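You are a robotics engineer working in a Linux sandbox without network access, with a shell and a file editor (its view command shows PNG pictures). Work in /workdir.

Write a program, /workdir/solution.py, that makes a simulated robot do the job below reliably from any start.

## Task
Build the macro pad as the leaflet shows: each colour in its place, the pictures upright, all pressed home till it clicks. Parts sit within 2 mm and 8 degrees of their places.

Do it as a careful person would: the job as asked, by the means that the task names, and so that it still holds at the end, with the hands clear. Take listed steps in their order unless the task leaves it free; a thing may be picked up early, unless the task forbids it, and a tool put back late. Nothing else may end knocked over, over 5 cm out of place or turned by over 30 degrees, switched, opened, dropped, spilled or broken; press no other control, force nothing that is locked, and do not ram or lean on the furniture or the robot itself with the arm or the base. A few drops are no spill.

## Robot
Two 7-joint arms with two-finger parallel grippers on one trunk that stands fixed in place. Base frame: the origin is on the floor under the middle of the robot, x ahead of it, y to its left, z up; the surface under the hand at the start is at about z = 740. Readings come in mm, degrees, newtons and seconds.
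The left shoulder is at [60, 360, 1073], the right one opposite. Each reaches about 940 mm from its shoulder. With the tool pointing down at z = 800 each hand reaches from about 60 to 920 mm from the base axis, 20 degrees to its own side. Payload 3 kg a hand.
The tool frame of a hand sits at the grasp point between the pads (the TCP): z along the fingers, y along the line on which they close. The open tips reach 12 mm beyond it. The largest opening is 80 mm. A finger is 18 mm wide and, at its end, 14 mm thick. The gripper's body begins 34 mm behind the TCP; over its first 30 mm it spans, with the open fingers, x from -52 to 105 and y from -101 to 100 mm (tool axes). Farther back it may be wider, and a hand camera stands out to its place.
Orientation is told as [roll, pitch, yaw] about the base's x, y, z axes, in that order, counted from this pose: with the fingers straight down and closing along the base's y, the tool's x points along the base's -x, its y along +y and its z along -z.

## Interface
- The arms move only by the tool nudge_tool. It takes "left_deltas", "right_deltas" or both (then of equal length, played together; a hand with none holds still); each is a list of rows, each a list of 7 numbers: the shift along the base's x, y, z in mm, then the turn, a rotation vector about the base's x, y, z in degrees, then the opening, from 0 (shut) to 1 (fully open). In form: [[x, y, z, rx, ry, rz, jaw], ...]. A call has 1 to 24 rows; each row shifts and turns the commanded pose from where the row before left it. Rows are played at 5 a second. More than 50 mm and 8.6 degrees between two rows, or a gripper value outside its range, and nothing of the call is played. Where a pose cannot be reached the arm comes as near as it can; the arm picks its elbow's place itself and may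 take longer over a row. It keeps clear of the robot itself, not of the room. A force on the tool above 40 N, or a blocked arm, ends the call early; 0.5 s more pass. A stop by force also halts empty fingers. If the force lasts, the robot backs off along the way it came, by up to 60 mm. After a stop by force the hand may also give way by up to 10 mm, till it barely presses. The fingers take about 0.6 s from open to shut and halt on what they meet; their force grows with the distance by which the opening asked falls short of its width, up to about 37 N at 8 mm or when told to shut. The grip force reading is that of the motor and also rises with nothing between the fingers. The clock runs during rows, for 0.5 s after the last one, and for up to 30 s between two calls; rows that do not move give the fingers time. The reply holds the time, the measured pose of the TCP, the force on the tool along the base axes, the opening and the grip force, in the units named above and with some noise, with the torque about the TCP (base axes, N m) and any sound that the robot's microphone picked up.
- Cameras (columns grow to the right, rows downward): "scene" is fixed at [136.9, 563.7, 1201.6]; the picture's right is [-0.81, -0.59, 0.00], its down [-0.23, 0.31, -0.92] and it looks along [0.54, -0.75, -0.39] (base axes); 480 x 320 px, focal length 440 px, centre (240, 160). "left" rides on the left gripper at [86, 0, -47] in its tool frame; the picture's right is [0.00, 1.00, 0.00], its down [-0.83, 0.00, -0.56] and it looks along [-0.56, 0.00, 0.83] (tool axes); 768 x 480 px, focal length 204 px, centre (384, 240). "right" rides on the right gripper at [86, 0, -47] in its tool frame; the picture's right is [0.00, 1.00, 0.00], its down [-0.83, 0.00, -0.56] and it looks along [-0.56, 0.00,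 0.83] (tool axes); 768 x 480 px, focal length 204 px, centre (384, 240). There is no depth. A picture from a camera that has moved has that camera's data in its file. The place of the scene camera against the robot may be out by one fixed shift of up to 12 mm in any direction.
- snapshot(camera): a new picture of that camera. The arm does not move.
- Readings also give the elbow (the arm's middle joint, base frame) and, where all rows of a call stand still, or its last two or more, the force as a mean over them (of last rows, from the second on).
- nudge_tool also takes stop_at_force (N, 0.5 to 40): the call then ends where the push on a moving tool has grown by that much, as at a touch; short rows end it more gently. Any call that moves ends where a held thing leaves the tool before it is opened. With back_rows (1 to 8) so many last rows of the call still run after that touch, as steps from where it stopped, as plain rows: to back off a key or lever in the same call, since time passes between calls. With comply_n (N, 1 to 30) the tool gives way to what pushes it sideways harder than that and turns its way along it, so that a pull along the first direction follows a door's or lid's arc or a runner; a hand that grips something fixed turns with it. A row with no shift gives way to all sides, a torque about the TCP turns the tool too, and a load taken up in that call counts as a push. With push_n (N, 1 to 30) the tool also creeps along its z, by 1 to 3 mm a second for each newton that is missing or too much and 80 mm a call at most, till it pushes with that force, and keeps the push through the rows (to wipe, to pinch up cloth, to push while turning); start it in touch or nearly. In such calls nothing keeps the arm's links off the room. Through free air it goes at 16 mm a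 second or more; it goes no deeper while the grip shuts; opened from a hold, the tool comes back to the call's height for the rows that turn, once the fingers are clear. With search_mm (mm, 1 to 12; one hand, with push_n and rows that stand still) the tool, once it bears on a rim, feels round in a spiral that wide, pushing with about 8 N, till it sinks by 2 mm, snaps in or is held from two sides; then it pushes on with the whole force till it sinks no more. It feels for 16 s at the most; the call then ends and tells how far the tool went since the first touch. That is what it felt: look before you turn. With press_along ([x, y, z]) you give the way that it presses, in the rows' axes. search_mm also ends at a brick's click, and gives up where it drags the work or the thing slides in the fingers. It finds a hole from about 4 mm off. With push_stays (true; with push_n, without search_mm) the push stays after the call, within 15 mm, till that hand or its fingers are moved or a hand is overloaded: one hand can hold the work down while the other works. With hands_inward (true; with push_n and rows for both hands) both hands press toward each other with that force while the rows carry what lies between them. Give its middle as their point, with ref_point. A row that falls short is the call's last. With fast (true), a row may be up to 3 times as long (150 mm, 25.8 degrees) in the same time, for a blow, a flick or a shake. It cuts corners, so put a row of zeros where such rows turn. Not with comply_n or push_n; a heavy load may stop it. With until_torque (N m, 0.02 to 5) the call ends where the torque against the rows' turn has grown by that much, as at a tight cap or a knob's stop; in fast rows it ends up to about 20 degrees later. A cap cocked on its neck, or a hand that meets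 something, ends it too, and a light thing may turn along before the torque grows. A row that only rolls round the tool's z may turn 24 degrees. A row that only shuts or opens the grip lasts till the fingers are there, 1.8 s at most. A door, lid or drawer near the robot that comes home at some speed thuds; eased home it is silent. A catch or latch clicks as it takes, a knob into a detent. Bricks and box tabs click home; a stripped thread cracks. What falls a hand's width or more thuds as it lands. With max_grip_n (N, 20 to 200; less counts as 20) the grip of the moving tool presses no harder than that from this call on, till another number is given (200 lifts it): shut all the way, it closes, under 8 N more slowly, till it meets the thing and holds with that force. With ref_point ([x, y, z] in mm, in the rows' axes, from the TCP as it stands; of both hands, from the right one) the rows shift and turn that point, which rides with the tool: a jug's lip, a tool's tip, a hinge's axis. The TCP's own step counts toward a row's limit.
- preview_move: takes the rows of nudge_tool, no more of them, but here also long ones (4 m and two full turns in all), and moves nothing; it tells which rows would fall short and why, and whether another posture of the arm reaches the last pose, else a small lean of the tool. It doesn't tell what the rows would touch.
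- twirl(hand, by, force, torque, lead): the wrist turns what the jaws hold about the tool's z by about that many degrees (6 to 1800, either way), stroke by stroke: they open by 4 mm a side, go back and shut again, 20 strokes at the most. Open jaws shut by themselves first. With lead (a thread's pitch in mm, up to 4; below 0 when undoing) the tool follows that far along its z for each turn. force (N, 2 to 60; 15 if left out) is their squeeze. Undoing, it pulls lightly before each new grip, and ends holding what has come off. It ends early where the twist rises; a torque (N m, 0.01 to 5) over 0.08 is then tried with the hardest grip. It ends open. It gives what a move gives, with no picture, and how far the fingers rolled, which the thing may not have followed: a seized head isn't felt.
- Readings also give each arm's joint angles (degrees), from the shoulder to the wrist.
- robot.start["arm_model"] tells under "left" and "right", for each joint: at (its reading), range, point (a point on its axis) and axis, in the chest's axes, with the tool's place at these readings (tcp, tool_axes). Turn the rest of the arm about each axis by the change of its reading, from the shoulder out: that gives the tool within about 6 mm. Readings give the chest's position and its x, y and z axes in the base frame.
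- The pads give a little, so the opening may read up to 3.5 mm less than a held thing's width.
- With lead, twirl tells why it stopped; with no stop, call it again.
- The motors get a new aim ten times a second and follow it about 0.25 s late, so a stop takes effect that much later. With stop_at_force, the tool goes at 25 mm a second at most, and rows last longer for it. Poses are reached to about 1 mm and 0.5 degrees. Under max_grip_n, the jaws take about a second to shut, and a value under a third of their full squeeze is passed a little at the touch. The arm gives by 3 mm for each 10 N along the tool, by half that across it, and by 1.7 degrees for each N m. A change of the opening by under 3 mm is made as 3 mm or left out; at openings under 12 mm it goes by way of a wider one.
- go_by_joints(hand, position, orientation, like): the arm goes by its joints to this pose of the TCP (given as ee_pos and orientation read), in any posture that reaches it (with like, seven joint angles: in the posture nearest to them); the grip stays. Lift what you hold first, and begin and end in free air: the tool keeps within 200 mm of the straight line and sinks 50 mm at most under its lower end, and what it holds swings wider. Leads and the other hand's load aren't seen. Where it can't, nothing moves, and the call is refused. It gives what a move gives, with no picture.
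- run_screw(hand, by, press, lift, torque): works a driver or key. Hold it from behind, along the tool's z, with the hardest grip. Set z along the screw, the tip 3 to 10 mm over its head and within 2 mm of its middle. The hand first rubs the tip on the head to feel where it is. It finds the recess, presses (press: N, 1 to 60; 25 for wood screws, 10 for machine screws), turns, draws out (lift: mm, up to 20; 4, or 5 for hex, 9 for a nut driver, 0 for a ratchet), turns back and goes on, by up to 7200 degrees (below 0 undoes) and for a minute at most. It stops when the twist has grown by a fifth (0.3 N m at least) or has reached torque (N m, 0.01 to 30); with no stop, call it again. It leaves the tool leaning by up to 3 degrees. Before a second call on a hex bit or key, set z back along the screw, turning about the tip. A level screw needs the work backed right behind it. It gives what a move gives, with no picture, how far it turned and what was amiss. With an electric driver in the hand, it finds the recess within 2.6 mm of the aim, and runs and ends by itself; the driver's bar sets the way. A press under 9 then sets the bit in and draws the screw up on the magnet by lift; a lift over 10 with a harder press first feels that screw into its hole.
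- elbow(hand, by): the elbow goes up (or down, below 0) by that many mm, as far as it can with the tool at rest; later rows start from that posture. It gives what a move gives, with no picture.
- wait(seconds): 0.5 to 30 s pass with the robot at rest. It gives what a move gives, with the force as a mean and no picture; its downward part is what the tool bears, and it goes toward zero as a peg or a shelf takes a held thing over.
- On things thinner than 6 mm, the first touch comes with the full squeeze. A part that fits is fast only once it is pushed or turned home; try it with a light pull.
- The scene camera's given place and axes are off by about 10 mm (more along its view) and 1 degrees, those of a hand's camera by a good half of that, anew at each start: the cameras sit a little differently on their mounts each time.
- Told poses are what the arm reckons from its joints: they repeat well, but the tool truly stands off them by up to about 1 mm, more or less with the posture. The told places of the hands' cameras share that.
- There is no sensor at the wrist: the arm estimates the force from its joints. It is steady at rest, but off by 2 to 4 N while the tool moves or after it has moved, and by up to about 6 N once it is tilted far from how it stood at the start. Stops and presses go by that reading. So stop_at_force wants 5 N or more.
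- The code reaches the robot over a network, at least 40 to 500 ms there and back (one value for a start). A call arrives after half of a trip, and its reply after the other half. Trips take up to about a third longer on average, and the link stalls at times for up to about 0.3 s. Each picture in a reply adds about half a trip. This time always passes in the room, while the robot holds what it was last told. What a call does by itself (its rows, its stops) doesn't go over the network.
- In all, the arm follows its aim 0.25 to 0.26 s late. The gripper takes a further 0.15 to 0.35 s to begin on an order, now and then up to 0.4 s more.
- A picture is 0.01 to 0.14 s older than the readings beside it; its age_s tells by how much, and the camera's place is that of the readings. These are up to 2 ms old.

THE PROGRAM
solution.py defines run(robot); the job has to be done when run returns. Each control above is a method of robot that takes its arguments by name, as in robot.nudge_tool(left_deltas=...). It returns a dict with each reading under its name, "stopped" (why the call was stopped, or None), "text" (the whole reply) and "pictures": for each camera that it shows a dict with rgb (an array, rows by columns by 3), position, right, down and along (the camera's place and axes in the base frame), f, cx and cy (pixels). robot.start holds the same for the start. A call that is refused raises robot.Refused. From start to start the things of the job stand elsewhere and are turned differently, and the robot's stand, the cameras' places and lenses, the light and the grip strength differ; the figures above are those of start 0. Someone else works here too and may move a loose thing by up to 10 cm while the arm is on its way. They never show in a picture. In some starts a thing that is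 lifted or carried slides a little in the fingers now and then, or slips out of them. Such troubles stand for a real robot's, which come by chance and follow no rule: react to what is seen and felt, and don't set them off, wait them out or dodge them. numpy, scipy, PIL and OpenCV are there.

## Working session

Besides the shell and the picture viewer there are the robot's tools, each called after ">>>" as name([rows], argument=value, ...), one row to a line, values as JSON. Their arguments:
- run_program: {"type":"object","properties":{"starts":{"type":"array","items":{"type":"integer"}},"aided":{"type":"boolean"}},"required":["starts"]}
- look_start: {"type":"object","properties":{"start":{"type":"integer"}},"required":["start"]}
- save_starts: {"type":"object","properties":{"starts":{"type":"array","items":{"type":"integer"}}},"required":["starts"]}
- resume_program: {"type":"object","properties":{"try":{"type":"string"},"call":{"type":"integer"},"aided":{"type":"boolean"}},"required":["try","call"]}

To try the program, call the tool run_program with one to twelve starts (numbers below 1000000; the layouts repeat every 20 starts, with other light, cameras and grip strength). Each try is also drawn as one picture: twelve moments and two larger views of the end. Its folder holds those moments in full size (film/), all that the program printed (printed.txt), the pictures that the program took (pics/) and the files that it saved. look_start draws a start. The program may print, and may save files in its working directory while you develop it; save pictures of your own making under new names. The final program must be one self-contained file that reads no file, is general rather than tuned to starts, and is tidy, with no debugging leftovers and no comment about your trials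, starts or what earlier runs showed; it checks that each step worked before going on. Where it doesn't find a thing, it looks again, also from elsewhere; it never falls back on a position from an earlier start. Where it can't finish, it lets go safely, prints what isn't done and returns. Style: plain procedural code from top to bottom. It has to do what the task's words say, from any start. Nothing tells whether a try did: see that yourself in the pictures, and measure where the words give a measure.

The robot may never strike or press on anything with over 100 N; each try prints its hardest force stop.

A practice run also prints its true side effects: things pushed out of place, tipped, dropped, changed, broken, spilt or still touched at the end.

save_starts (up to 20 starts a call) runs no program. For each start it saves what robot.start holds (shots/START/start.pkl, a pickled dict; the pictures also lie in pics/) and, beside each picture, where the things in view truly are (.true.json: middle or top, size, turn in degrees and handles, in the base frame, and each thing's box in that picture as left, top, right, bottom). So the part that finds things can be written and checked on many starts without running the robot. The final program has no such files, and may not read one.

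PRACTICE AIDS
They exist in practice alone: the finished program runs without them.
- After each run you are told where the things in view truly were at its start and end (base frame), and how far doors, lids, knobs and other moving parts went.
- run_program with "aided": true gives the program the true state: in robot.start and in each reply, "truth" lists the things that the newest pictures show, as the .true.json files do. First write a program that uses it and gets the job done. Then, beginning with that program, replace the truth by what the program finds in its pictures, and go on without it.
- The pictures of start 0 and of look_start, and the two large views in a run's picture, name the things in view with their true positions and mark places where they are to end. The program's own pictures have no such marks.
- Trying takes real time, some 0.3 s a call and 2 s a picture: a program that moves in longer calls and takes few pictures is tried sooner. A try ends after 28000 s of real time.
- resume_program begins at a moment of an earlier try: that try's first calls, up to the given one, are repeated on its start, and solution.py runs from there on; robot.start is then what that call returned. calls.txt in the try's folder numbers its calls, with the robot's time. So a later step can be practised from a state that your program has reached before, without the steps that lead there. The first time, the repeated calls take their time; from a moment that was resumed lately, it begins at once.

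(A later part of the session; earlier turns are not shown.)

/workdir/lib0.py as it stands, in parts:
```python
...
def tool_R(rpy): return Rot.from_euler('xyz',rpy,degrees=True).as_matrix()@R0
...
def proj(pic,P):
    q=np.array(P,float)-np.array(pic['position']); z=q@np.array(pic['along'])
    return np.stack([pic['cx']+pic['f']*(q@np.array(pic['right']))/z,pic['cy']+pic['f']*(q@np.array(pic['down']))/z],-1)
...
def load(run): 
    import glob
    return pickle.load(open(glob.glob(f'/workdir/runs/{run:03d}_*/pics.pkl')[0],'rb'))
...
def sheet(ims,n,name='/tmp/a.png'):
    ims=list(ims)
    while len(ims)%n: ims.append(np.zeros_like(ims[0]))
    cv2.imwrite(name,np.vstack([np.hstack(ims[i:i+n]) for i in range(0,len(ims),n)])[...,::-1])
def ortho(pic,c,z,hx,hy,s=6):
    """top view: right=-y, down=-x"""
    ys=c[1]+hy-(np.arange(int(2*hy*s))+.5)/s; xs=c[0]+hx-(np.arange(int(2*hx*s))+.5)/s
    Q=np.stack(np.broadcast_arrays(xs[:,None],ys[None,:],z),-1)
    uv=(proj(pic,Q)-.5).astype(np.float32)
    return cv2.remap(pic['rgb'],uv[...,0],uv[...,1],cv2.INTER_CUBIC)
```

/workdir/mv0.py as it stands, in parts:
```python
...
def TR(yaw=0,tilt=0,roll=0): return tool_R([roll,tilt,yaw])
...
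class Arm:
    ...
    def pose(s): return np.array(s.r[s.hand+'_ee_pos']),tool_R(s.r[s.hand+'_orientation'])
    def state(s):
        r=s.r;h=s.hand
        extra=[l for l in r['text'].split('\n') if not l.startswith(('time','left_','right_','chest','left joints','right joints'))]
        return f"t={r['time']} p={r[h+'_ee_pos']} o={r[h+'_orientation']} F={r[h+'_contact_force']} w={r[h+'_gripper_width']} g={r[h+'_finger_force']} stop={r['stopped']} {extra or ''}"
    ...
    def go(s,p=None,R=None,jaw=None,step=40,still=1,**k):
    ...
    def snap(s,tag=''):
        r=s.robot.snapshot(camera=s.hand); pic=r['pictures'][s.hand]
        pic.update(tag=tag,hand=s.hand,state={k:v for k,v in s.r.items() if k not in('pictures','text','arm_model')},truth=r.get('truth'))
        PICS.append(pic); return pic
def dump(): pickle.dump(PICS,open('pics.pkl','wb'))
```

View /tmp/a.png

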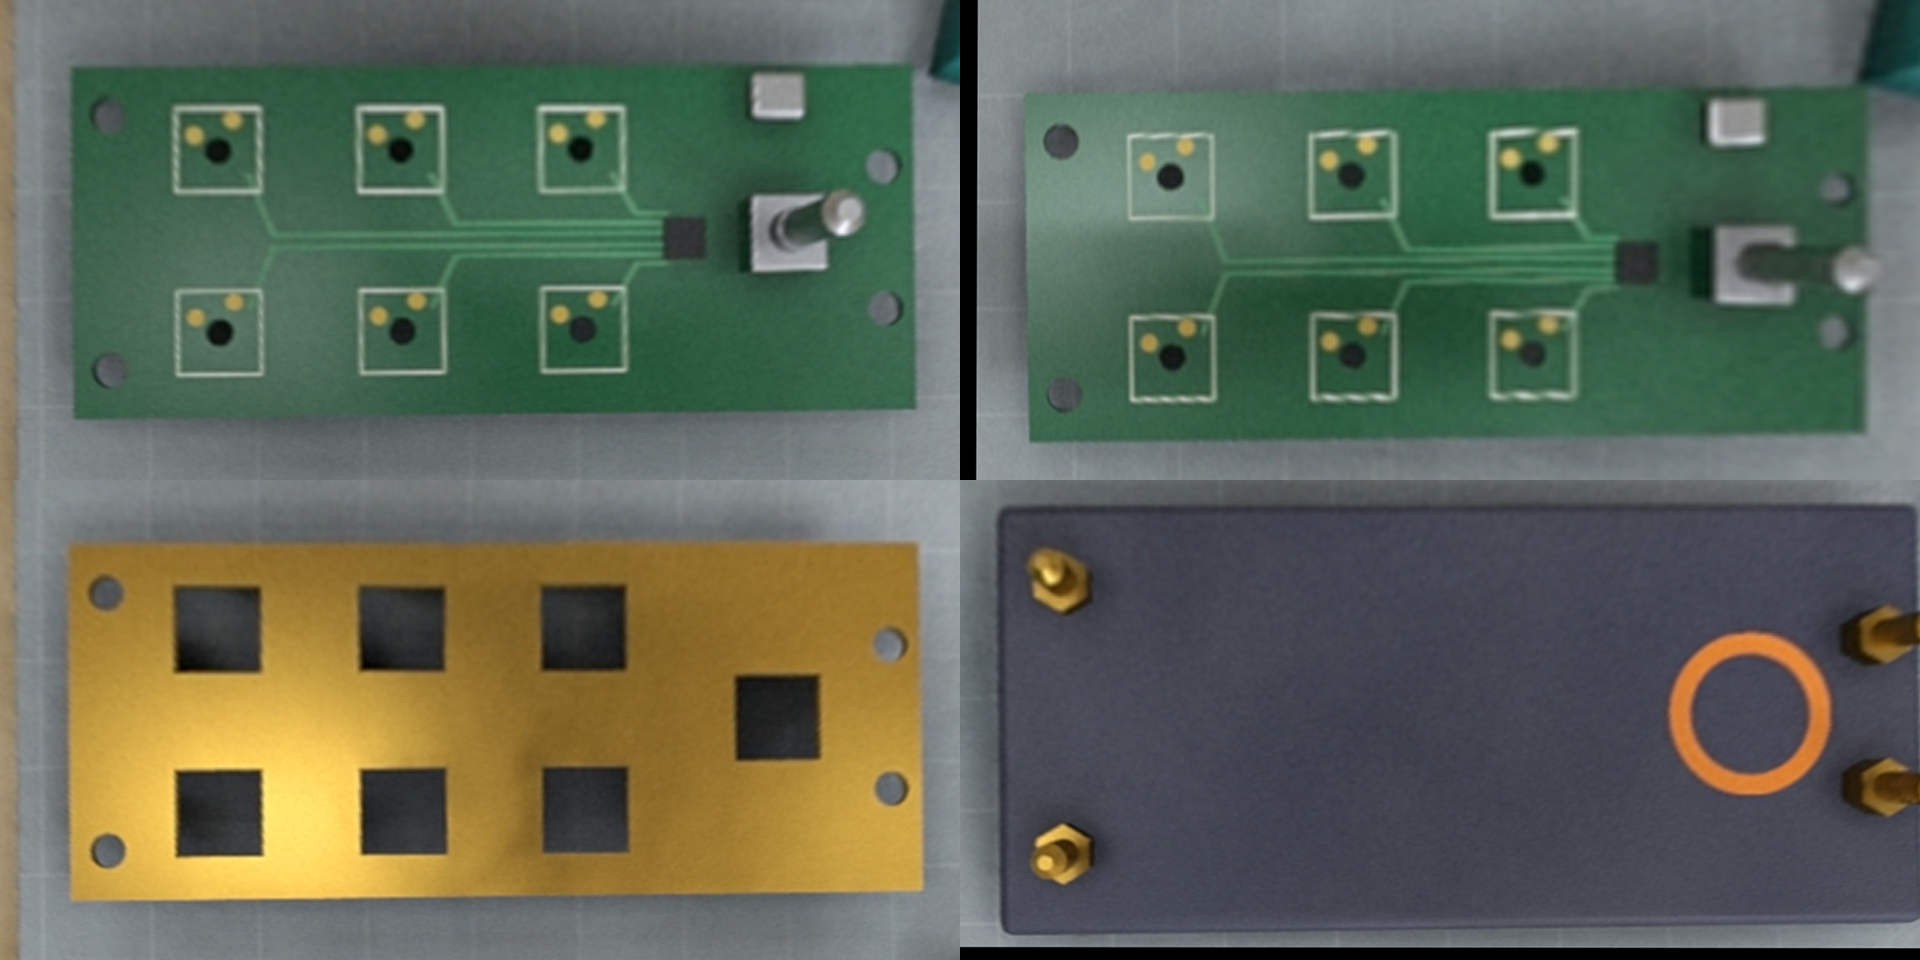

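View /tmp/b.png

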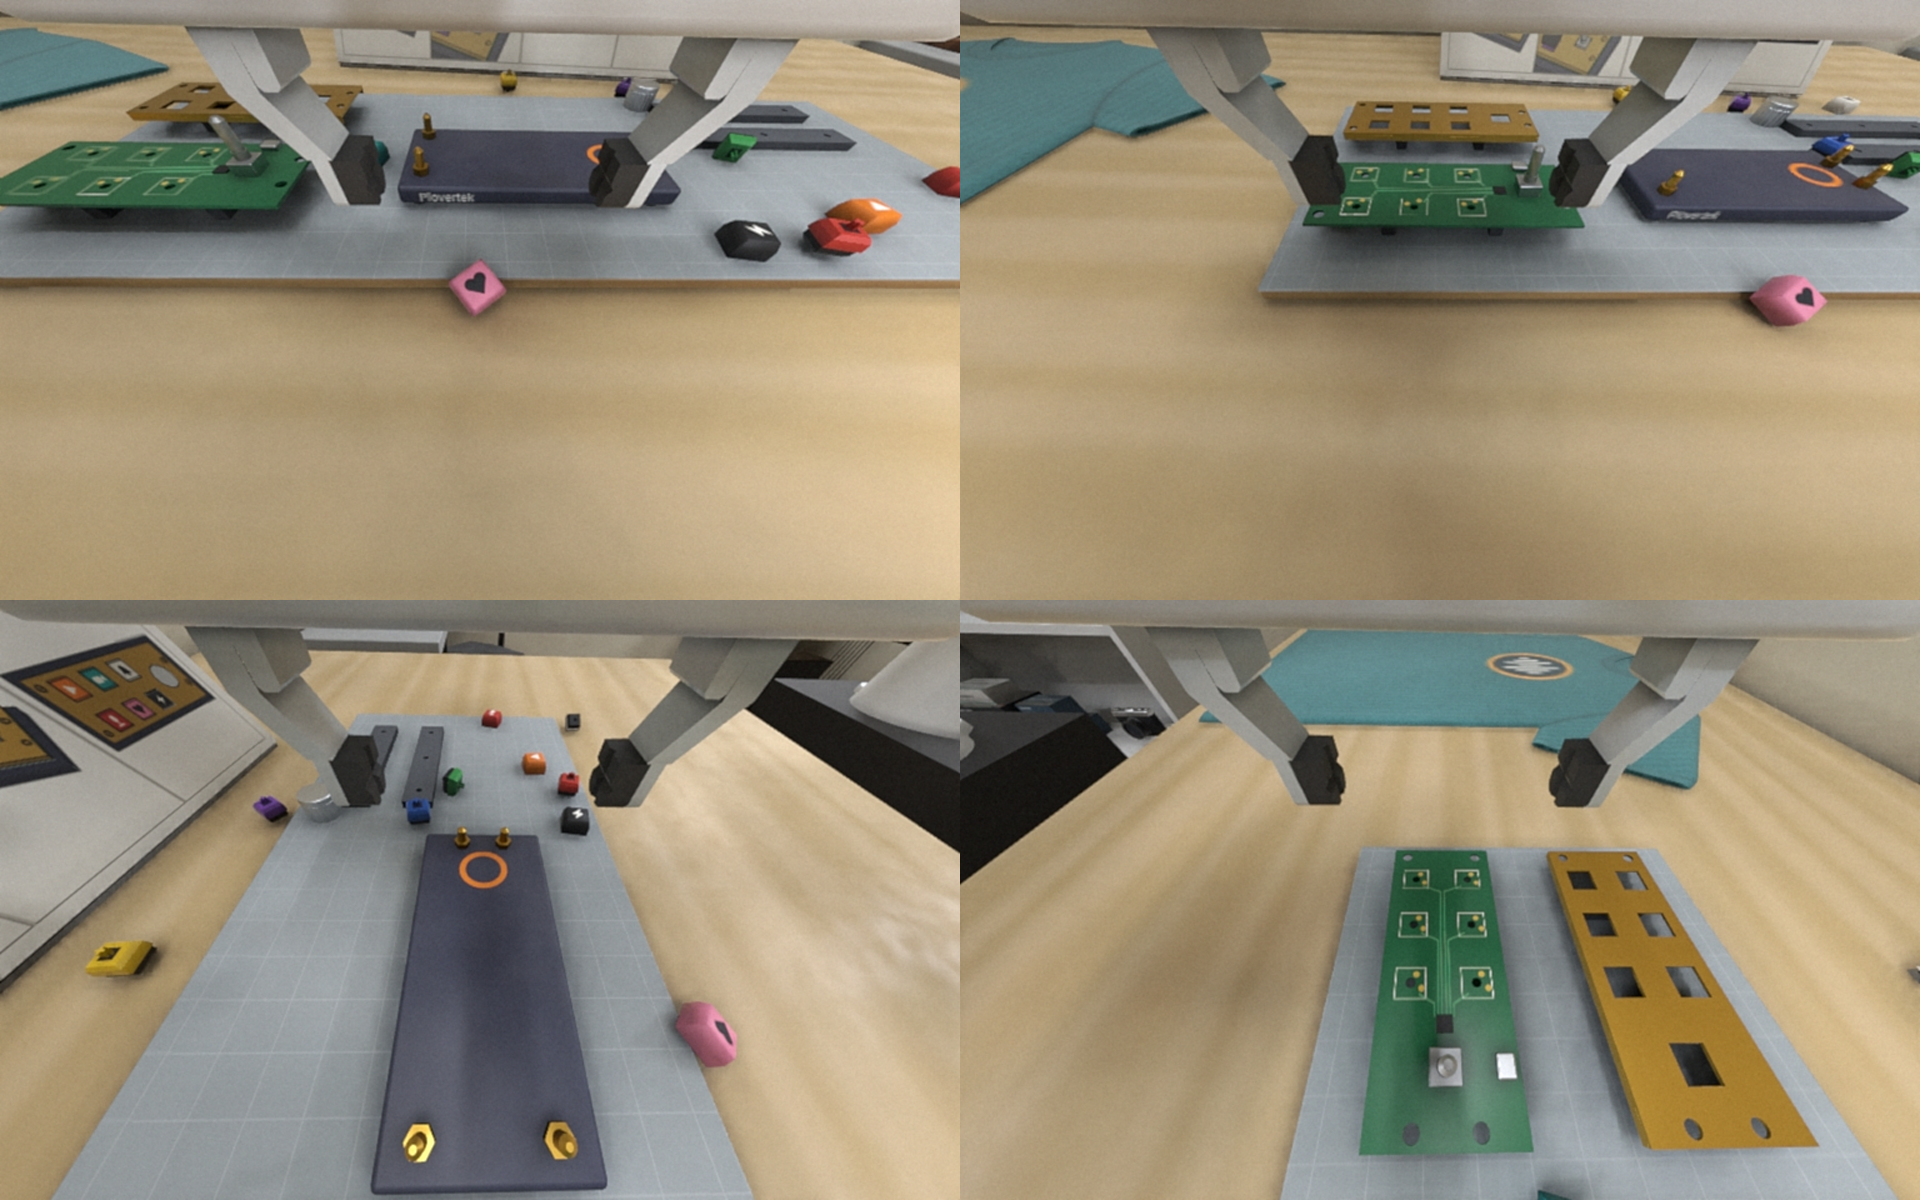

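```bash
cd /workdir; cat > cal0.py <<'E'
from lib0 import *
from scipy.optimize import least_squares
P=[p for p in load(5) if p['tag']=='board'][:10]
keys=[(x,y) for x in(-46,-16,14) for y in (15,-15)]
pts=np.array([(x+dx,y+dy) for x,y in keys for dx,dy in((-3.81,2.54),(2.54,5.08))])
def W(q,z=763.6): return np.stack([603+q[...,1],165-q[...,0],np.full(q.shape[:-1],z)],-1)
obs=[]
for i,p in enumerate(P):
    s=6; im=ortho(p,(603,165),763.6,45,85,s).astype(np.float32)
    g=im[...,0]-im[...,2]; g=cv2.GaussianBlur(g,(0,0),1)
    # coarse offset
    t=np.zeros((int(70*s),int(150*s)),np.float32)
    for x,y in pts: cv2.circle(t,(int((x+75)*s),int((35-y)*s)),int(1.4*s),1,-1)
    r=cv2.matchTemplate(np.clip(g-20,0,None),t,cv2.TM_CCOEFF_NORMED); _,sc,_,(u,v)=cv2.minMaxLoc(r)
    off=np.array([u/s-10,10-v/s]); o=[]
    for k,q in enumerate(pts):
        c=q+off
        for it in range(5):
            U,V=np.meshgrid((np.arange(g.shape[1])+.5)/s-85,45-(np.arange(g.shape[0])+.5)/s)
            m=np.hypot(U-c[0],V-c[1])<2.1
            w=np.clip(g[m]-0.4*g[m].max(),0,None); c=np.array([(U[m]*w).sum(),(V[m]*w).sum()])/w.sum()
        obs.append((i,k,*proj(p,W(c))))
    print(i,sc,off,p['state']['left_ee_pos'])
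obs=np.array(obs); I=obs[:,0].astype(int);K=obs[:,1].astype(int)
C=np.array([p['position'] for p in P]); A=np.array([np.stack([p['right'],p['down'],p['along']],1) for p in P])
def res(x,free):
    dc=x[:3];dR=Rot.from_rotvec(x[3:6],degrees=True).as_matrix()
    Q=(W(pts)-[603,165,763.6])@Rot.from_rotvec(x[9:12],degrees=True).as_matrix().T+[603,165,763.6]+x[6:9]
    e=x[16:].reshape(-1,6)
    q=np.einsum('nij,ni->nj',A[I],Q[K]-C[I]-e[I,:3])-dc
    q=Rot.from_rotvec(e[I,3:],degrees=True).apply(q)@dR
    n=q[:,:2]/q[:,2:]; n=n*(1+x[13]*(n**2).sum(1,keepdims=True))
    r=(n*(203.7+x[12])+[384,240]+x[14:16]-obs[:,2:]).ravel()
    return np.r_[r/0.1,e[:,:3].ravel()/free[0],e[:,3:].ravel()/free[1],x[12:16]/free[2]]
np.set_printoptions(precision=3,suppress=True,linewidth=150)
for free in [(1e-3,1e-3,1e-4),(.5,1e-3,1e-4),(.5,.1,1e-4),(.5,.1,10)]:
    s=least_squares(res,np.zeros(16+6*len(P)),args=(free,),x_scale='jac')
    print(free,'rms px',np.sqrt(np.mean(s.fun[:2*len(obs)]**2))*.1,s.x[:16]); 
    if free[0]>.1: print(s.x[16:].reshape(-1,6))
for p in P[:5]:
    R=tool_R(p['state']['left_orientation']); print(R.T@(p['position']-np.array(p['state']['left_ee_pos'])),R.T@p['along'],R.T@p['right'])
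E
python3 cal0.py
```

```text
0 0.8335363268852234 [2.5 0.5] [633.1, 164.5, 834.2]
1 0.8430113792419434 [2.66666667 0.        ] [673.1, 164.7, 834.0]
2 0.8596059679985046 [1.5 0. ] [633.2, 164.0, 893.8]
3 0.8659009337425232 [ 2.83333333 -2.16666667] [631.6, 135.8, 833.8]
4 0.8652166724205017 [ 1.33333333 -4.33333333] [603.2, 124.4, 834.0]
5 0.8406685590744019 [0.16666667 1.83333333] [632.0, 191.5, 833.9]
6 0.7610752582550049 [-1.83333333  1.16666667] [604.2, 204.6, 834.2]
7 0.8870477080345154 [2.         0.33333333] [624.0, 165.0, 824.8]
8 0.8041266202926636 [2.33333333 0.16666667] [644.3, 164.3, 854.7]
9 0.9065993428230286 [ 2.         -3.66666667] [604.4, 144.5, 824.9]
(0.001, 0.001, 0.0001) rms px 0.16000731271832316 [ 4.794 -2.334  0.431 -0.19  -0.969  0.016 -1.408  0.039 -0.241  0.171  0.013 -0.018  0.     0.     0.     0.   ]
(0.5, 0.001, 0.0001) rms px 0.07358588185136905 [ 5.081 -2.057  0.299 -0.113 -1.088 -0.088 -1.409 -0.007 -0.117  0.082 -0.015  0.015  0.    -0.     0.    -0.   ]
[[-0.022  0.168 -0.141 -0.    -0.     0.   ]
 [ 0.024 -0.054  0.148  0.    -0.     0.   ]
 [ 0.129  0.153  0.081  0.     0.    -0.   ]
 [-0.089 -0.028  0.11   0.    -0.    -0.   ]
 [ 0.075 -0.104  0.131 -0.    -0.     0.   ]
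 [-0.107 -0.202  0.056 -0.     0.    -0.   ]
 [-0.042  0.045 -0.13   0.     0.    -0.   ]
 [ 0.124 -0.101 -0.138 -0.     0.    -0.   ]
 [-0.03  -0.07  -0.047  0.     0.     0.   ]
 [-0.062  0.194 -0.069 -0.    -0.     0.   ]]
(0.5, 0.1, 0.0001) rms px 0.07249458299296911 [ 5.    -1.992  0.253 -0.098 -1.054 -0.094 -1.402 -0.016 -0.063  0.109  0.008  0.041  0.    -0.     0.    -0.   ]
[[ 0.005  0.153 -0.138 -0.008 -0.006  0.008]
 [ 0.023 -0.031  0.133  0.005 -0.001  0.011]
 [ 0.102  0.131  0.056  0.013  0.013 -0.042]
 [-0.134 -0.045  0.079  0.017 -0.024 -0.008]
 [ 0.075 -0.144  0.133 -0.015 -0.012  0.008]
 [-0.077 -0.179  0.1   -0.024 -0.    -0.017]
 [-0.033 -0.003 -0.125  0.016 -0.004 -0.016]
 [ 0.142 -0.091 -0.116 -0.015  0.01   0.006]
 [-0.029  0.004 -0.061  0.011  0.028  0.007]
 [-0.075  0.206 -0.061 -0.001 -0.004  0.043]]
(0.5, 0.1, 10) rms px 0.07187369033229277 [ 5.048 -1.992  0.407 -0.143 -1.071 -0.05  -1.413 -0.011 -0.013  0.119  0.015 -0.003 -0.248 -0.003  0.051  0.135]
[[-0.004  0.163 -0.125 -0.007 -0.005  0.007]
 [ 0.014 -0.047  0.118  0.01   0.009  0.006]
 [ 0.122  0.133  0.017  0.014  0.012 -0.044]
 [-0.151 -0.044  0.074  0.022 -0.023 -0.009]
 [ 0.054 -0.144  0.124 -0.012 -0.014  0.016]
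 [-0.088 -0.184  0.13  -0.023 -0.001 -0.016]
 [-0.03  -0.007 -0.087  0.017 -0.01  -0.009]
 [ 0.149 -0.05  -0.135 -0.023  0.009  0.005]
 [-0.01  -0.023 -0.069  0.011  0.03  -0.001]
 [-0.055  0.203 -0.047 -0.008 -0.007  0.046]]
[ 87.201  -0.748 -47.3  ] [-0.562 -0.001  0.827] [-0.002  1.    -0.001]
[ 87.201  -0.548 -46.9  ] [-0.562 -0.     0.827] [-0.002  1.    -0.001]
[ 87.401  -0.547 -46.8  ] [-0.562 -0.001  0.827] [-0.002  1.    -0.   ]
[ 86.701  -1.212 -47.049] [-0.562 -0.001  0.827] [-0.002  1.    -0.001]
[ 85.28   -1.431 -46.949] [-0.563 -0.001  0.827] [-0.001  1.     0.   ]
```

```bash
cd /workdir; cat >> cal0.py <<'E'
print('--- from ee_pos')
a=np.array([-0.5623,0,0.8269]);a/=np.linalg.norm(a); rr=np.array([0,1.,0]); CT=np.stack([rr,np.cross(a,rr),a],1)
for p,Ai in zip(P,A):
    R=Ai@CT.T; print(p['position']-np.array(p['state']['left_ee_pos'])-R@[86,0,-47], Rot.from_matrix(R@tool_R(p['state']['left_orientation']).T).as_rotvec(degrees=True), p['age_s'])
C=np.array([np.array(p['state']['left_ee_pos'])+Ai@CT.T@[86,0,-47] for p,Ai in zip(P,A)])
for free in [(1e-3,1e-3,1e-4),(.5,1e-3,1e-4)]:
    s=least_squares(res,np.zeros(16+6*len(P)),args=(free,),x_scale='jac')
    print(free,'rms px',np.sqrt(np.mean(s.fun[:2*len(obs)]**2))*.1,s.x[:16]); 
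    if free[0]>.1: print(s.x[16:].reshape(-1,6))
for p in load(5)[10:]:
    h=p['hand'];Ai=np.stack([p['right'],p['down'],p['along']],1);R=Ai@CT.T; print(h,p['state'][h+'_ee_pos'],p['position']-np.array(p['state'][h+'_ee_pos'])-R@[86,0,-47])
for st in range(20):
    d=pickle.load(open(f'shots/{st}/start.pkl','rb'))
    print(st,[np.array(d['pictures'][h]['position'])-d[h+'_ee_pos']-tool_R(d[h+'_orientation'])@[86,0,-47] for h in('left','right')], [np.array(d['arm_model'][h]['tcp'])+[0,0,1073]-d[h+'_ee_pos'] for h in('left','right')])
E
python3 cal0.py | sed -n '/--- from/,$p'
```

```text
--- from ee_pos
[-1.189 -0.896  0.319] [ 0.029 -0.013 -0.113] 0.024
[-1.202 -0.666 -0.099] [ 0.041  0.    -0.103] 0.019
[-1.407 -0.67  -0.212] [ 0.02   0.008 -0.09 ] 0.047
[-1.45  -0.425  0.021] [ 0.035 -0.005 -0.097] 0.017
[-1.533 -0.733 -0.031] [-0.014  0.014 -0.06 ] 0.021
[-1.057 -0.161  0.098] [ 0.026 -0.064 -0.045] 0.023
[-1.4   -0.438  0.212] [-0.025 -0.05  -0.037] 0.037
[-0.986 -0.496  0.086] [ 0.035 -0.026 -0.064] 0.036
[-1.215 -0.562  0.338] [ 0.058  0.033 -0.092] 0.03
[-1.59  -0.923 -0.063] [ 0.023 -0.036 -0.042] 0.019
(0.001, 0.001, 0.0001) rms px 0.21436011816358747 [ 4.805 -1.731  0.187 -0.111 -1.021 -0.051  0.009  0.498  0.041  0.133 -0.009  0.015 -0.     0.     0.     0.   ]
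(0.5, 0.001, 0.0001) rms px 0.07358414648233487 [ 4.963 -1.63   0.039 -0.115 -1.087 -0.096  0.023  0.475  0.251  0.079 -0.016  0.022  0.    -0.     0.    -0.   ]
[[ 0.013 -0.128  0.082  0.     0.     0.   ]
 [ 0.043 -0.116 -0.037  0.    -0.     0.   ]
 [-0.064  0.084 -0.201 -0.     0.    -0.   ]
 [-0.172  0.263  0.042  0.    -0.    -0.   ]
 [ 0.093 -0.144  0.013 -0.    -0.     0.   ]
 [ 0.034  0.053  0.066 -0.     0.    -0.   ]
 [-0.127 -0.118 -0.019  0.     0.    -0.   ]
 [ 0.187 -0.003 -0.017 -0.    -0.    -0.   ]
 [ 0.101 -0.028  0.161  0.     0.     0.   ]
 [-0.107  0.137 -0.091  0.    -0.     0.   ]]
left [733.7, 165.6, 824.5] [-1.113 -0.704 -0.059]
left [773.2, 165.2, 824.2] [-1.363 -0.769  0.154]
left [670.5, -19.5, 819.9] [-1.072 -0.49   0.35 ]
left [710.0, 1.0, 820.6] [-1.355 -0.664  0.181]
left [629.6, -69.4, 820.7] [-0.999 -0.567  0.125]
left [560.3, 0.2, 790.4] [-0.976 -0.528  0.037]
left [559.8, 165.5, 800.3] [-0.972 -0.815  0.15 ]
right [632.3, -164.9, 789.6] [ 0.528 -0.536  0.15 ]
right [572.8, -165.1, 789.9] [ 0.702 -0.318  0.114]
right [597.8, -104.3, 789.3] [ 0.643 -0.292 -0.223]
right [567.6, -156.3, 789.4] [ 0.447 -0.17   0.107]
right [598.3, -225.1, 790.1] [ 0.045 -0.626 -0.138]
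right [567.8, -173.2, 789.7] [ 0.558 -0.822 -0.038]
right [527.5, -224.9, 789.9] [ 0.111 -0.826  0.106]
right [557.9, -173.0, 789.8] [-0.175 -0.53  -0.007]
right [721.4, -167.0, 789.4] [ 0.198 -0.333  0.201]
right [661.3, -167.1, 789.8] [ 0.494 -0.432  0.166]
right [674.7, -101.2, 789.6] [ 0.408 -0.224  0.18 ]
right [654.0, -157.8, 790.3] [0.49  0.106 0.01 ]
right [650.0, -237.7, 789.8] [ 0.028 -0.443 -0.276]
right [650.1, -177.7, 789.8] [ 0.3   -0.776 -0.143]
right [596.0, -300.5, 789.6] [ 0.423 -0.55   0.159]
right [535.7, -300.4, 789.8] [ 0.628 -0.481  0.05 ]
right [526.2, -230.5, 789.8] [ 0.449 -0.31   0.203]
right [526.5, -290.7, 789.6] [ 0.196 -0.214 -0.11 ]
right [527.1, -371.1, 789.4] [ 0.158 -0.751  0.228]
right [526.2, -310.8, 789.6] [ 0.354 -0.851 -0.072]
right [812.0, -139.6, 790.1] [ 0.205 -0.669 -0.   ]
right [752.0, -139.7, 790.3] [ 0.401 -0.651 -0.209]
0 [array([-1.2 , -0.85,  0.2 ]), array([ 0.3, -0.5,  0. ])] [array([ 0.1, -0.5,  0. ]), array([-0.2, -0.2,  0. ])]
1 [array([ 1.9, -0.7, -0.1]), array([ 0.718,  0.768, -0.15 ])] [array([0.1, 0.1, 0.1]), array([0.2, 0. , 0. ])]
2 [array([ 0.8,  1.4, -0.1]), array([-0.2, -0.5,  0.2])] [array([ 0.1,  0. , -0.1]), array([ 0.1, -0.2,  0. ])]
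3 [array([-0.282,  1.318, -0.15 ]), array([-0.3 ,  0.15,  0.2 ])] [array([-0.1, -0.2,  0. ]), array([-0.1,  0.1,  0. ])]
4 [array([ 1.818, -0.468,  0.15 ]), array([ 0.1,  0.4, -0.1])] [array([ 0.2, -0.2, -0.1]), array([-0.3, -0.3, -0.1])]
5 [array([0.518, 1.3  , 0.15 ]), array([-0.3 ,  0.05, -0.2 ])] [array([ 0. , -0.3,  0.1]), array([ 0. , -0.2, -0.2])]
6 [array([-0.8, -2.1,  0.1]), array([ 1.1, -0.2, -0.1])] [array([ 0. , -0.2,  0.1]), array([0.2, 0. , 0. ])]
7 [array([0. , 1.7, 0.1]), array([-0.4 , -0.45,  0.  ])] [array([-0.1, -0.2,  0. ]), array([-0.2, -0.3, -0.1])]
8 [array([1.3, 1.1, 0. ]), array([-0.2 ,  0.35,  0.  ])] [array([0.1, 0. , 0.1]), array([ 0. , -0.1,  0. ])]
9 [array([ 0.282, -1.714,  0.05 ]), array([ 0.718,  0.218, -0.05 ])] [array([-0.1, -0.3, -0.1]), array([-0.2, -0.2,  0. ])]
10 [array([2.4  , 0.382, 0.2  ]), array([-0.2 ,  0.55, -0.2 ])] [array([ 0.1, -0.4,  0.1]), array([-0.2, -0.4, -0.1])]
11 [array([ 0.6,  2.3, -0.3]), array([-0.2  , -0.068, -0.1  ])] [array([ 0.2, -0.1, -0.2]), array([ 0. , -0.2,  0.1])]
12 [array([ 0.1,  2. , -0.4]), array([-0.818, -0.25 ,  0.05 ])] [array([ 0.1, -0.3, -0.2]), array([-0.4, -0.3,  0.1])]
13 [array([-1.4,  0.1,  0.3]), array([ 0.1 , -0.45,  0.  ])] [array([-0.1, -0.1,  0.1]), array([-0.1,  0. ,  0. ])]
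14 [array([-1.5, -1. , -0.3]), array([ 0.5, -0.3, -0.3])] [array([ 0.1, -0.1,  0. ]), array([ 0. ,  0. , -0.1])]
15 [array([ 0.8 , -1.15,  0.1 ]), array([0.4 , 0.45, 0.2 ])] [array([ 0.1, -0.2,  0. ]), array([-0.4, -0.1,  0. ])]
16 [array([ 0.3 ,  1.95, -0.1 ]), array([-0.7, -0.2, -0.4])] [array([ 0. , -0.3, -0.1]), array([-0.2, -0.3,  0. ])]
17 [array([ 1.1, -1.4,  0.2]), array([0.6, 0. , 0. ])] [array([ 0.2, -0.4,  0.1]), array([-0.1, -0.5, -0.1])]
18 [array([-1.918,  0.168, -0.35 ]), array([ 0.282, -0.35 , -0.05 ])] [array([-0.2,  0. , -0.1]), array([ 0. , -0.1, -0.1])]
19 [array([ 2.1, -0.5,  0. ]), array([ 0.3 ,  0.75, -0.4 ])] [array([ 0.1, -0.4,  0. ]), array([-0.1, -0.3, -0.1])]
```

```bash
cd /workdir; cat > solution.py <<'E'
import sys,pickle,time,os
sys.path.insert(0,'/workdir')
import numpy as np
from mv0 import *
def run(robot):
    A=Arm(robot,'right'); L=Arm(robot,'left')
    L.go([550,150,1000],TR(90),still=3)
    Rh=tool_R([90,0,0])
    A.go([550,-150,975],Rh,jaw=20,still=3)
    for roll in (0,-45,-90):
        R=Rh@Rot.from_euler('z',roll,degrees=True).as_matrix()
        A.go([550,45,980],R,still=3); print(A.state()); L.snap('finger')
    A.go(jaw=0,still=5); L.snap('finger'); A.snap('own'); print(A.state())
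    A.go(jaw=40,still=5); L.snap('finger'); A.snap('own')
    A.go([550,45,920],still=3); L.snap('hand')
    A.go([550,-50,850],Rh,still=3); L.snap('hand')
    A.go([550,-150,900],TR(0),still=3); L.snap('hand')
    L.go([550,350,1000],TR(0),still=3)
    A.go([600,-100,850],TR(0),still=3)
    for d in ([0,0,0],[0,0,0],[.5,0,0],[.5,0,0],[-.5,0,0],[-.5,0,0],[0,.5,0],[0,.5,0],[0,-.5,0],[0,-.5,0],[0,0,-10],[0,0,-10],[0,0,10],[20,0,0],[0,0,0],[0,20,0],[0,0,0]):
        A.go(A.p+d,still=1); print(d,(A.pose()[0]-A.p).round(2),A.r['right_orientation'],A.r['right_contact_force'])
    dump()
E
```

```text
(no output)
```

>>> run_program(starts=[0], aided=true)

```text
start 0: the program ran to its end; ended at 53 s after 39 calls; force stops 0; side effects: none; picture: runs/006_start0/film.png
truly, at the start (base frame, mm): circuit board middle [603.0, 165.0, 775.0], turned -90.0 degrees; switch plate middle [701.0, 165.0, 761.0], turned -90.0 degrees; volume knob middle [742.0, -139.0, 756.0], turned -19.0 degrees; red switch middle [563.0, -165.0, 757.0], turned 165.0 degrees; orange play keycap middle [584.0, -202.0, 753.0], turned 4.0 degrees; yellow switch middle [800.0, -29.0, 749.0], turned -85.0 degrees; teal camera keycap middle [642.0, 72.0, 753.0], turned 77.0 degrees; blue switch middle [673.0, -130.0, 757.0], turned -170.0 degrees; white bell keycap middle [797.0, -269.0, 745.0], turned 103.0 degrees; green switch middle [651.0, -168.0, 756.0], turned -110.0 degrees; red microphone keycap middle [617.0, -292.0, 753.0], turned 161.0 degrees; white switch middle [527.0, -301.0, 748.0], turned -85.0 degrees; pink heart keycap middle [538.0, 4.0, 751.0], turned -56.0 degrees; purple switch middle [782.0, -142.0, 749.0], turned -37.0 degrees; black flash keycap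 middle [565.0, -127.0, 753.0], turned -10.0 degrees; macro pad base middle [630.0, -30.0, 760.0], turned -90.0 degrees
truly, at the end (base frame, mm): circuit board middle [603.0, 165.0, 775.0], turned -90.0 degrees; switch plate middle [701.0, 165.0, 761.0], turned -90.0 degrees; volume knob middle [742.0, -139.0, 756.0], turned -19.0 degrees; red switch middle [563.0, -165.0, 757.0], turned 165.0 degrees; orange play keycap middle [584.0, -202.0, 753.0], turned 4.0 degrees; yellow switch middle [800.0, -29.0, 749.0], turned -85.0 degrees; teal camera keycap middle [642.0, 72.0, 753.0], turned 77.0 degrees; blue switch middle [673.0, -130.0, 757.0], turned -170.0 degrees; white bell keycap middle [797.0, -269.0, 745.0], turned 103.0 degrees; green switch middle [651.0, -168.0, 756.0], turned -110.0 degrees; red microphone keycap middle [617.0, -292.0, 753.0], turned 161.0 degrees; white switch middle [527.0, -301.0, 748.0], turned -85.0 degrees; pink heart keycap middle [538.0, 4.0, 751.0], turned -56.0 degrees; purple switch middle [782.0, -142.0, 749.0], turned -37.0 degrees; black flash keycap middle [562.0, -136.0, 753.0], turned -7.0 degrees; macro pad base middle [630.0, -30.0, 760.0], turned -90.0 degrees
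t=9.5 p=[549.9, 45.0, 979.4] o=[90.0, -0.2, 0.1] F=[1.8, 0.2, 0.5] w=20.0 g=0.1 stop=None 
t=12.1 p=[549.9, 45.2, 979.4] o=[90.0, -45.1, 0.1] F=[2.5, 1.0, 0.5] w=20.0 g=0.1 stop=None 
t=14.8 p=[550.1, 44.9, 979.5] o=[-158.0, -90.0, -111.8] F=[1.0, 1.9, 0.4] w=20.0 g=0.0 stop=None 
t=17.4 p=[550.1, 44.9, 979.5] o=[-165.4, -90.0, -104.3] F=[1.1, 1.7, 0.2] w=0.0 g=27.9 stop=None 
short t=26.1 p=[551.2, -46.2, 855.5] o=[89.4, -0.8, 0.6] F=[4.7, 6.2, 13.4] w=40.0 g=0.0 stop=None 
short t=29.9 p=[548.6, -154.0, 894.4] o=[0.9, -0.7, -0.8] F=[0.4, 0.7, -0.5] w=40.0 g=0.1 stop=None 
[0, 0, 0] [ 0.4  0.1 -0.1] [-0.1, 0.0, -0.2] [-0.3, -0.4, 0.5]
[0, 0, 0] [ 0.4  0.  -0.2] [-0.1, 0.0, -0.2] [-0.1, -0.4, 0.5]
[0.5, 0, 0] [-0.1  0.1 -0.2] [-0.1, 0.0, -0.2] [-0.4, -0.5, 0.6]
[0.5, 0, 0] [ 0.1 -0.1  0.1] [-0.1, 0.0, -0.2] [-1.0, -0.6, 1.3]
[-0.5, 0, 0] [ 0.6 -0.2  0.1] [-0.1, 0.0, -0.2] [-0.8, -0.6, 1.0]
[-0.5, 0, 0] [ 0.1 -0.5 -0. ] [-0.1, 0.0, -0.2] [-0.2, -0.6, 0.7]
[0, 0.5, 0] [-0.3 -0.3 -0. ] [-0.1, 0.0, -0.2] [0.2, -1.2, 0.6]
[0, 0.5, 0] [ 0.4 -0.4 -0.1] [-0.1, 0.0, -0.2] [-0.1, -0.8, -0.3]
[0, -0.5, 0] [ 0.4  0.1 -0.1] [-0.1, 0.0, -0.2] [0.0, -1.0, -0.4]
[0, -0.5, 0] [-0.3  0.1  0.1] [-0.1, 0.0, -0.2] [-0.2, -0.6, 0.4]
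[0, 0, -10] [ 0.   0.1 -0.2] [-0.1, 0.0, -0.2] [0.1, -0.3, 0.5]
[0, 0, -10] [ 0.  0. -0.] [-0.1, 0.0, -0.2] [-0.9, -0.4, -0.2]
[0, 0, 10] [-0.2  0.   0.1] [-0.1, 0.0, -0.2] [-0.8, 0.1, -0.9]
[20, 0, 0] [-0.3 -0.6  0.1] [-0.2, 0.2, 0.2] [0.2, -0.9, 0.2]
[0, 0, 0] [-0.4 -0.4  0.2] [-0.2, 0.1, 0.2] [0.2, -0.7, 0.6]
[0, 20, 0] [-0.1  0.2  0.4] [-0.2, 0.1, 0.2] [0.0, -0.3, -0.7]
[0, 0, 0] [ 0.  -0.1  0.4] [-0.2, 0.1, 0.2] [-0.2, -0.2, -0.2]
```

```bash
cd /workdir; python3 - <<'E'
from lib0 import *
P=load(6)
F=[p for p in P if p['tag']=='finger']
ims=[]
for p in F:
    ims.append(ortho(p,(550,35),980,36,36,9))
p=[p for p in P if p['tag']=='own'][0]
ims.append(cv2.resize(p['rgb'][276:420,312:456][::-1,::-1],(648,648),interpolation=cv2.INTER_CUBIC))
sheet(ims,3)
sheet([p['rgb'] for p in [F[0],F[2]]+[p for p in P if p['tag']=='hand'][:2]],2,'/tmp/b.png')
E
```

```text
(no output)
```

View /tmp/a.png

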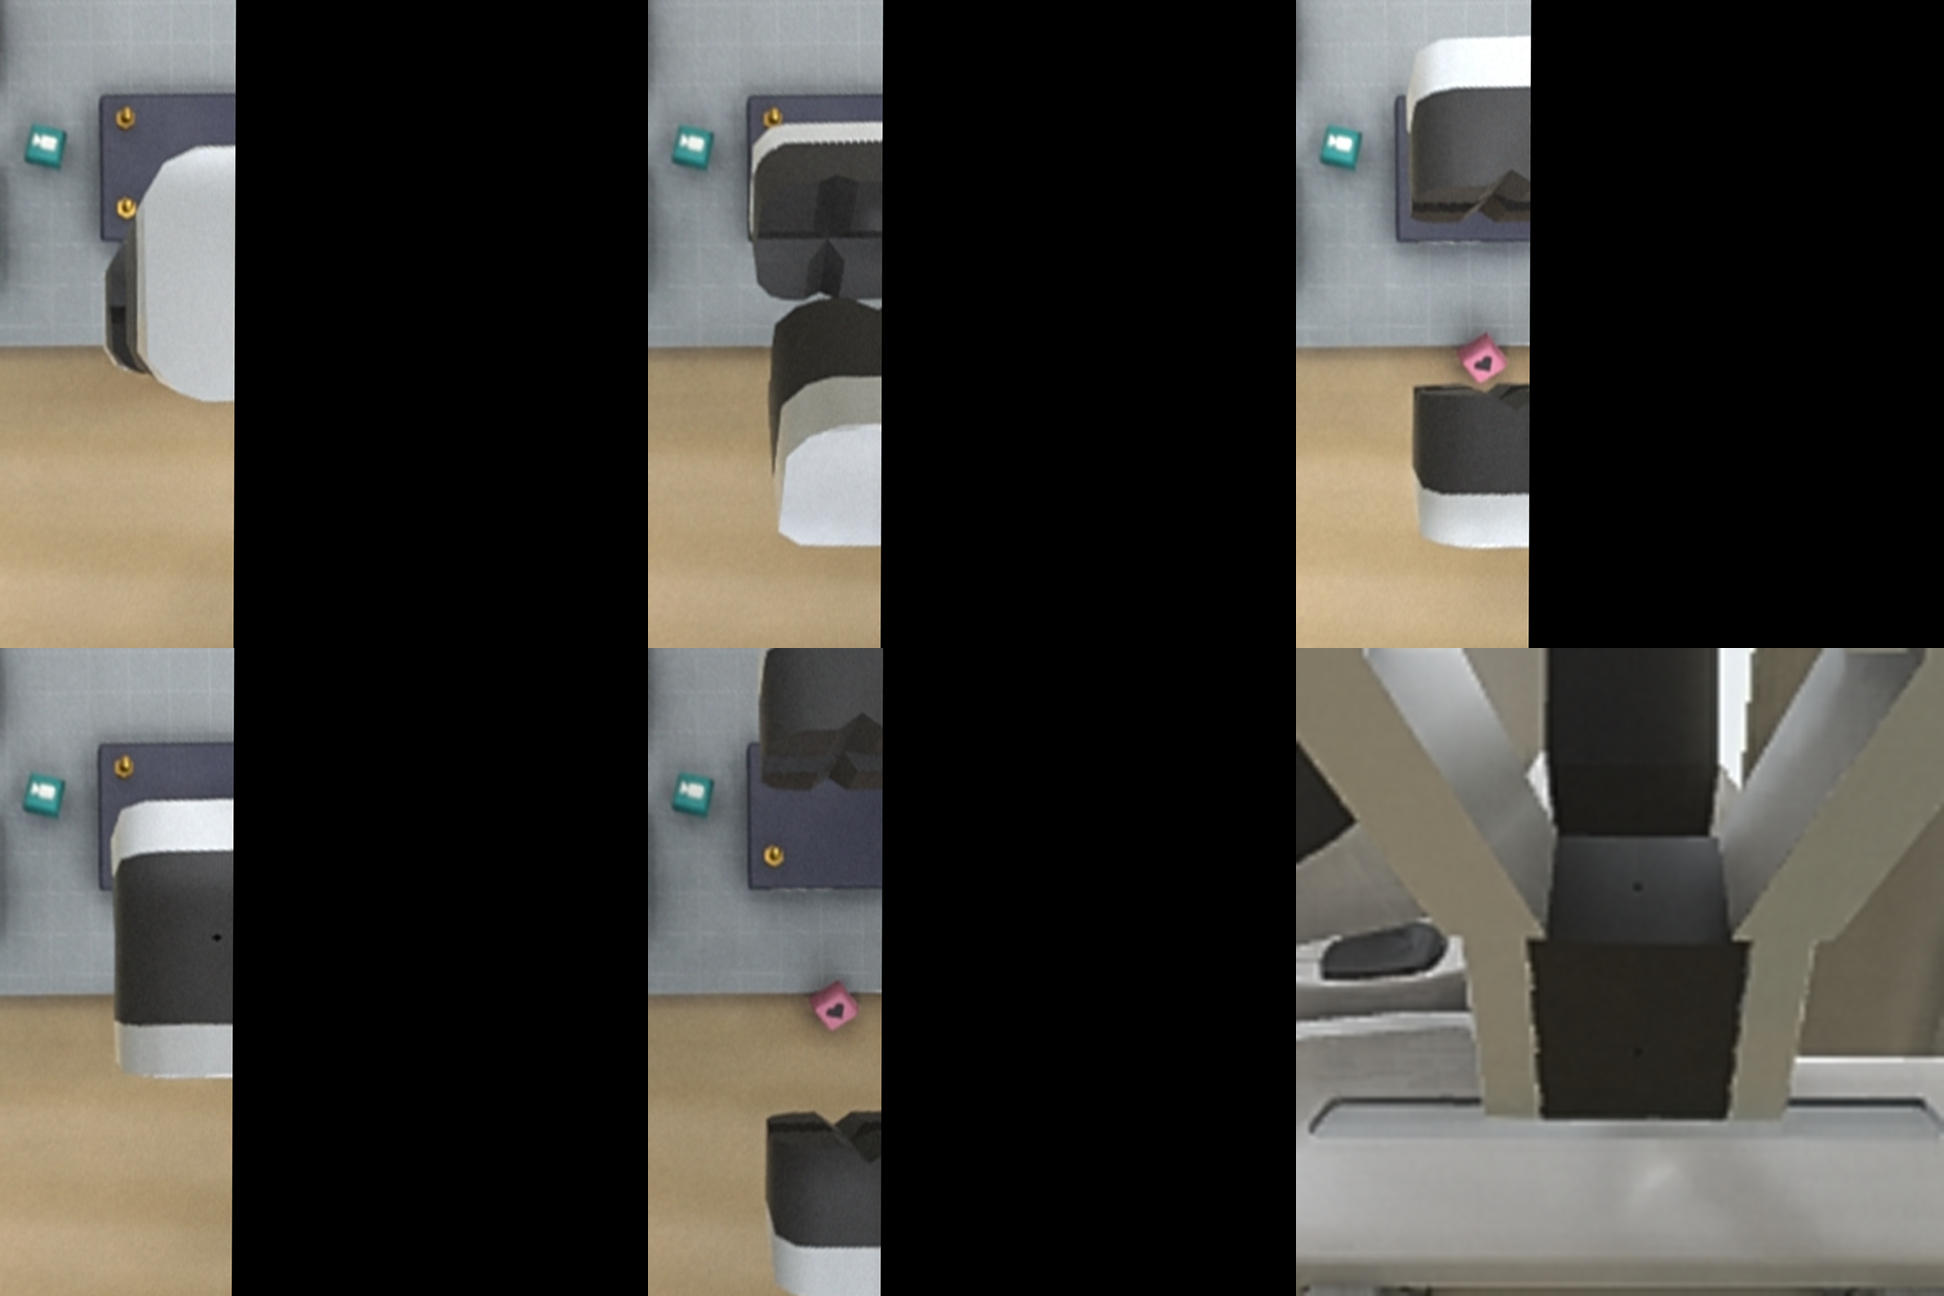

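View /tmp/b.png

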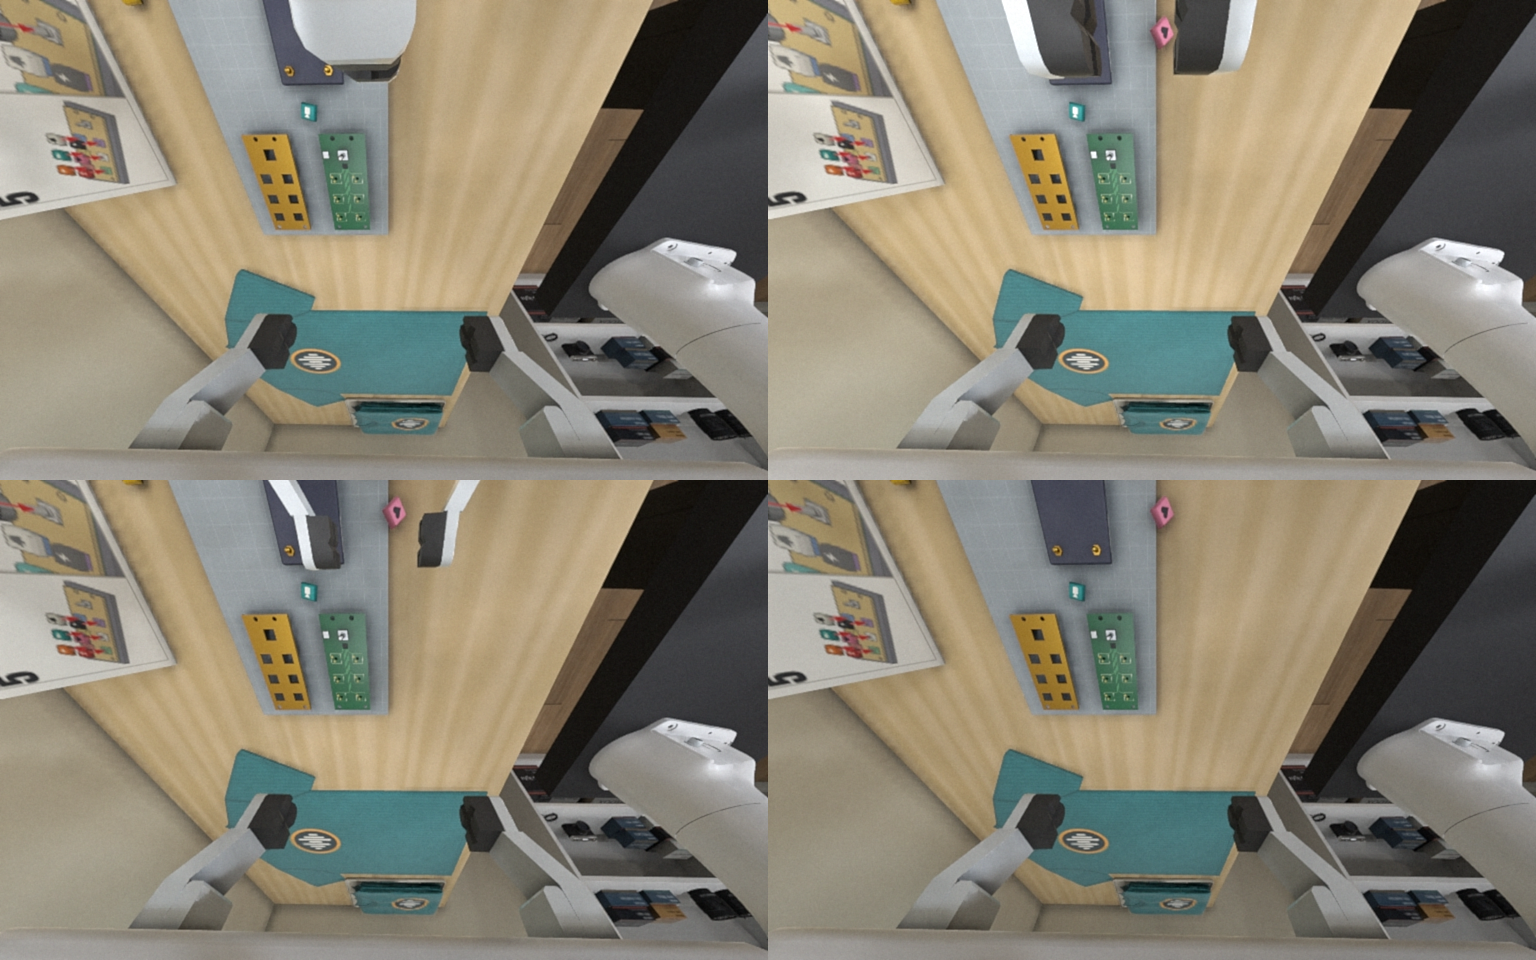

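```bash
cd /workdir; cat >> mv0.py <<'E'
def settle(A,p,n=3):
    p=np.array(p,float)
    for i in range(n):
        e=p-A.pose()[0]
        if np.linalg.norm(e)<.35: break
        A.go(A.p+e,still=2)
def truth(A,name):
    for t in A.r.get('truth') or []:
        if t['name']==name: return t
def tr(pic,name):
    for t in pic['truth']:
        if t['name']==name: return {k:t[k] for k in('centre','yaw','tilt','foot_top_z')}
E
cat > solution.py <<'E'
import sys,pickle,time,os
sys.path.insert(0,'/workdir')
import numpy as np
from mv0 import *
def run(robot):
    A=Arm(robot,'right'); L=Arm(robot,'left')
    A.go([500,-400,1000])
    for name,c,z,zt in (('circuit board',(603,165),770.5,770.5),('switch plate',(701,165),769,774)):
        L.go([*c,820],TR(-90),jaw=72,still=2)
        L.go([*c,z],still=2); settle(L,[*c,z])
        L.go(jaw=50,still=5); print('grip',L.state())
        L.go([*c,815],still=2); print(tr(L.snap('held'),name))
        L.go([630,-30,815],still=2)
        L.go([630,-30,zt+16],still=2); settle(L,[630,-30,zt+16]); print(tr(L.snap('above'),name))
        for i in range(6):
            L.go(L.p+[0,0,-3],still=2,stop_at_force=15); print(i,L.state())
            if L.r['stopped']: break
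        print(tr(L.snap('down'),name))
        L.go(jaw=70,still=5); print('open',L.state())
        L.go(L.p+[0,0,40],still=2);L.go(L.p+[0,40,0],still=2); p=L.snap('after'); print(tr(p,name),tr(p,'macro pad base'))
        L.go([630,-10,800],jaw=0,still=5)
        L.go([630,-10,zt+12]); 
        L.go([630,-10,zt-5],step=2,stop_at_force=25); print('press',L.state())
        L.go([630,-10,820],jaw=72); p=L.snap('after'); print(tr(p,name),tr(p,'macro pad base'))
    dump()
E
```

```text
(no output)
```

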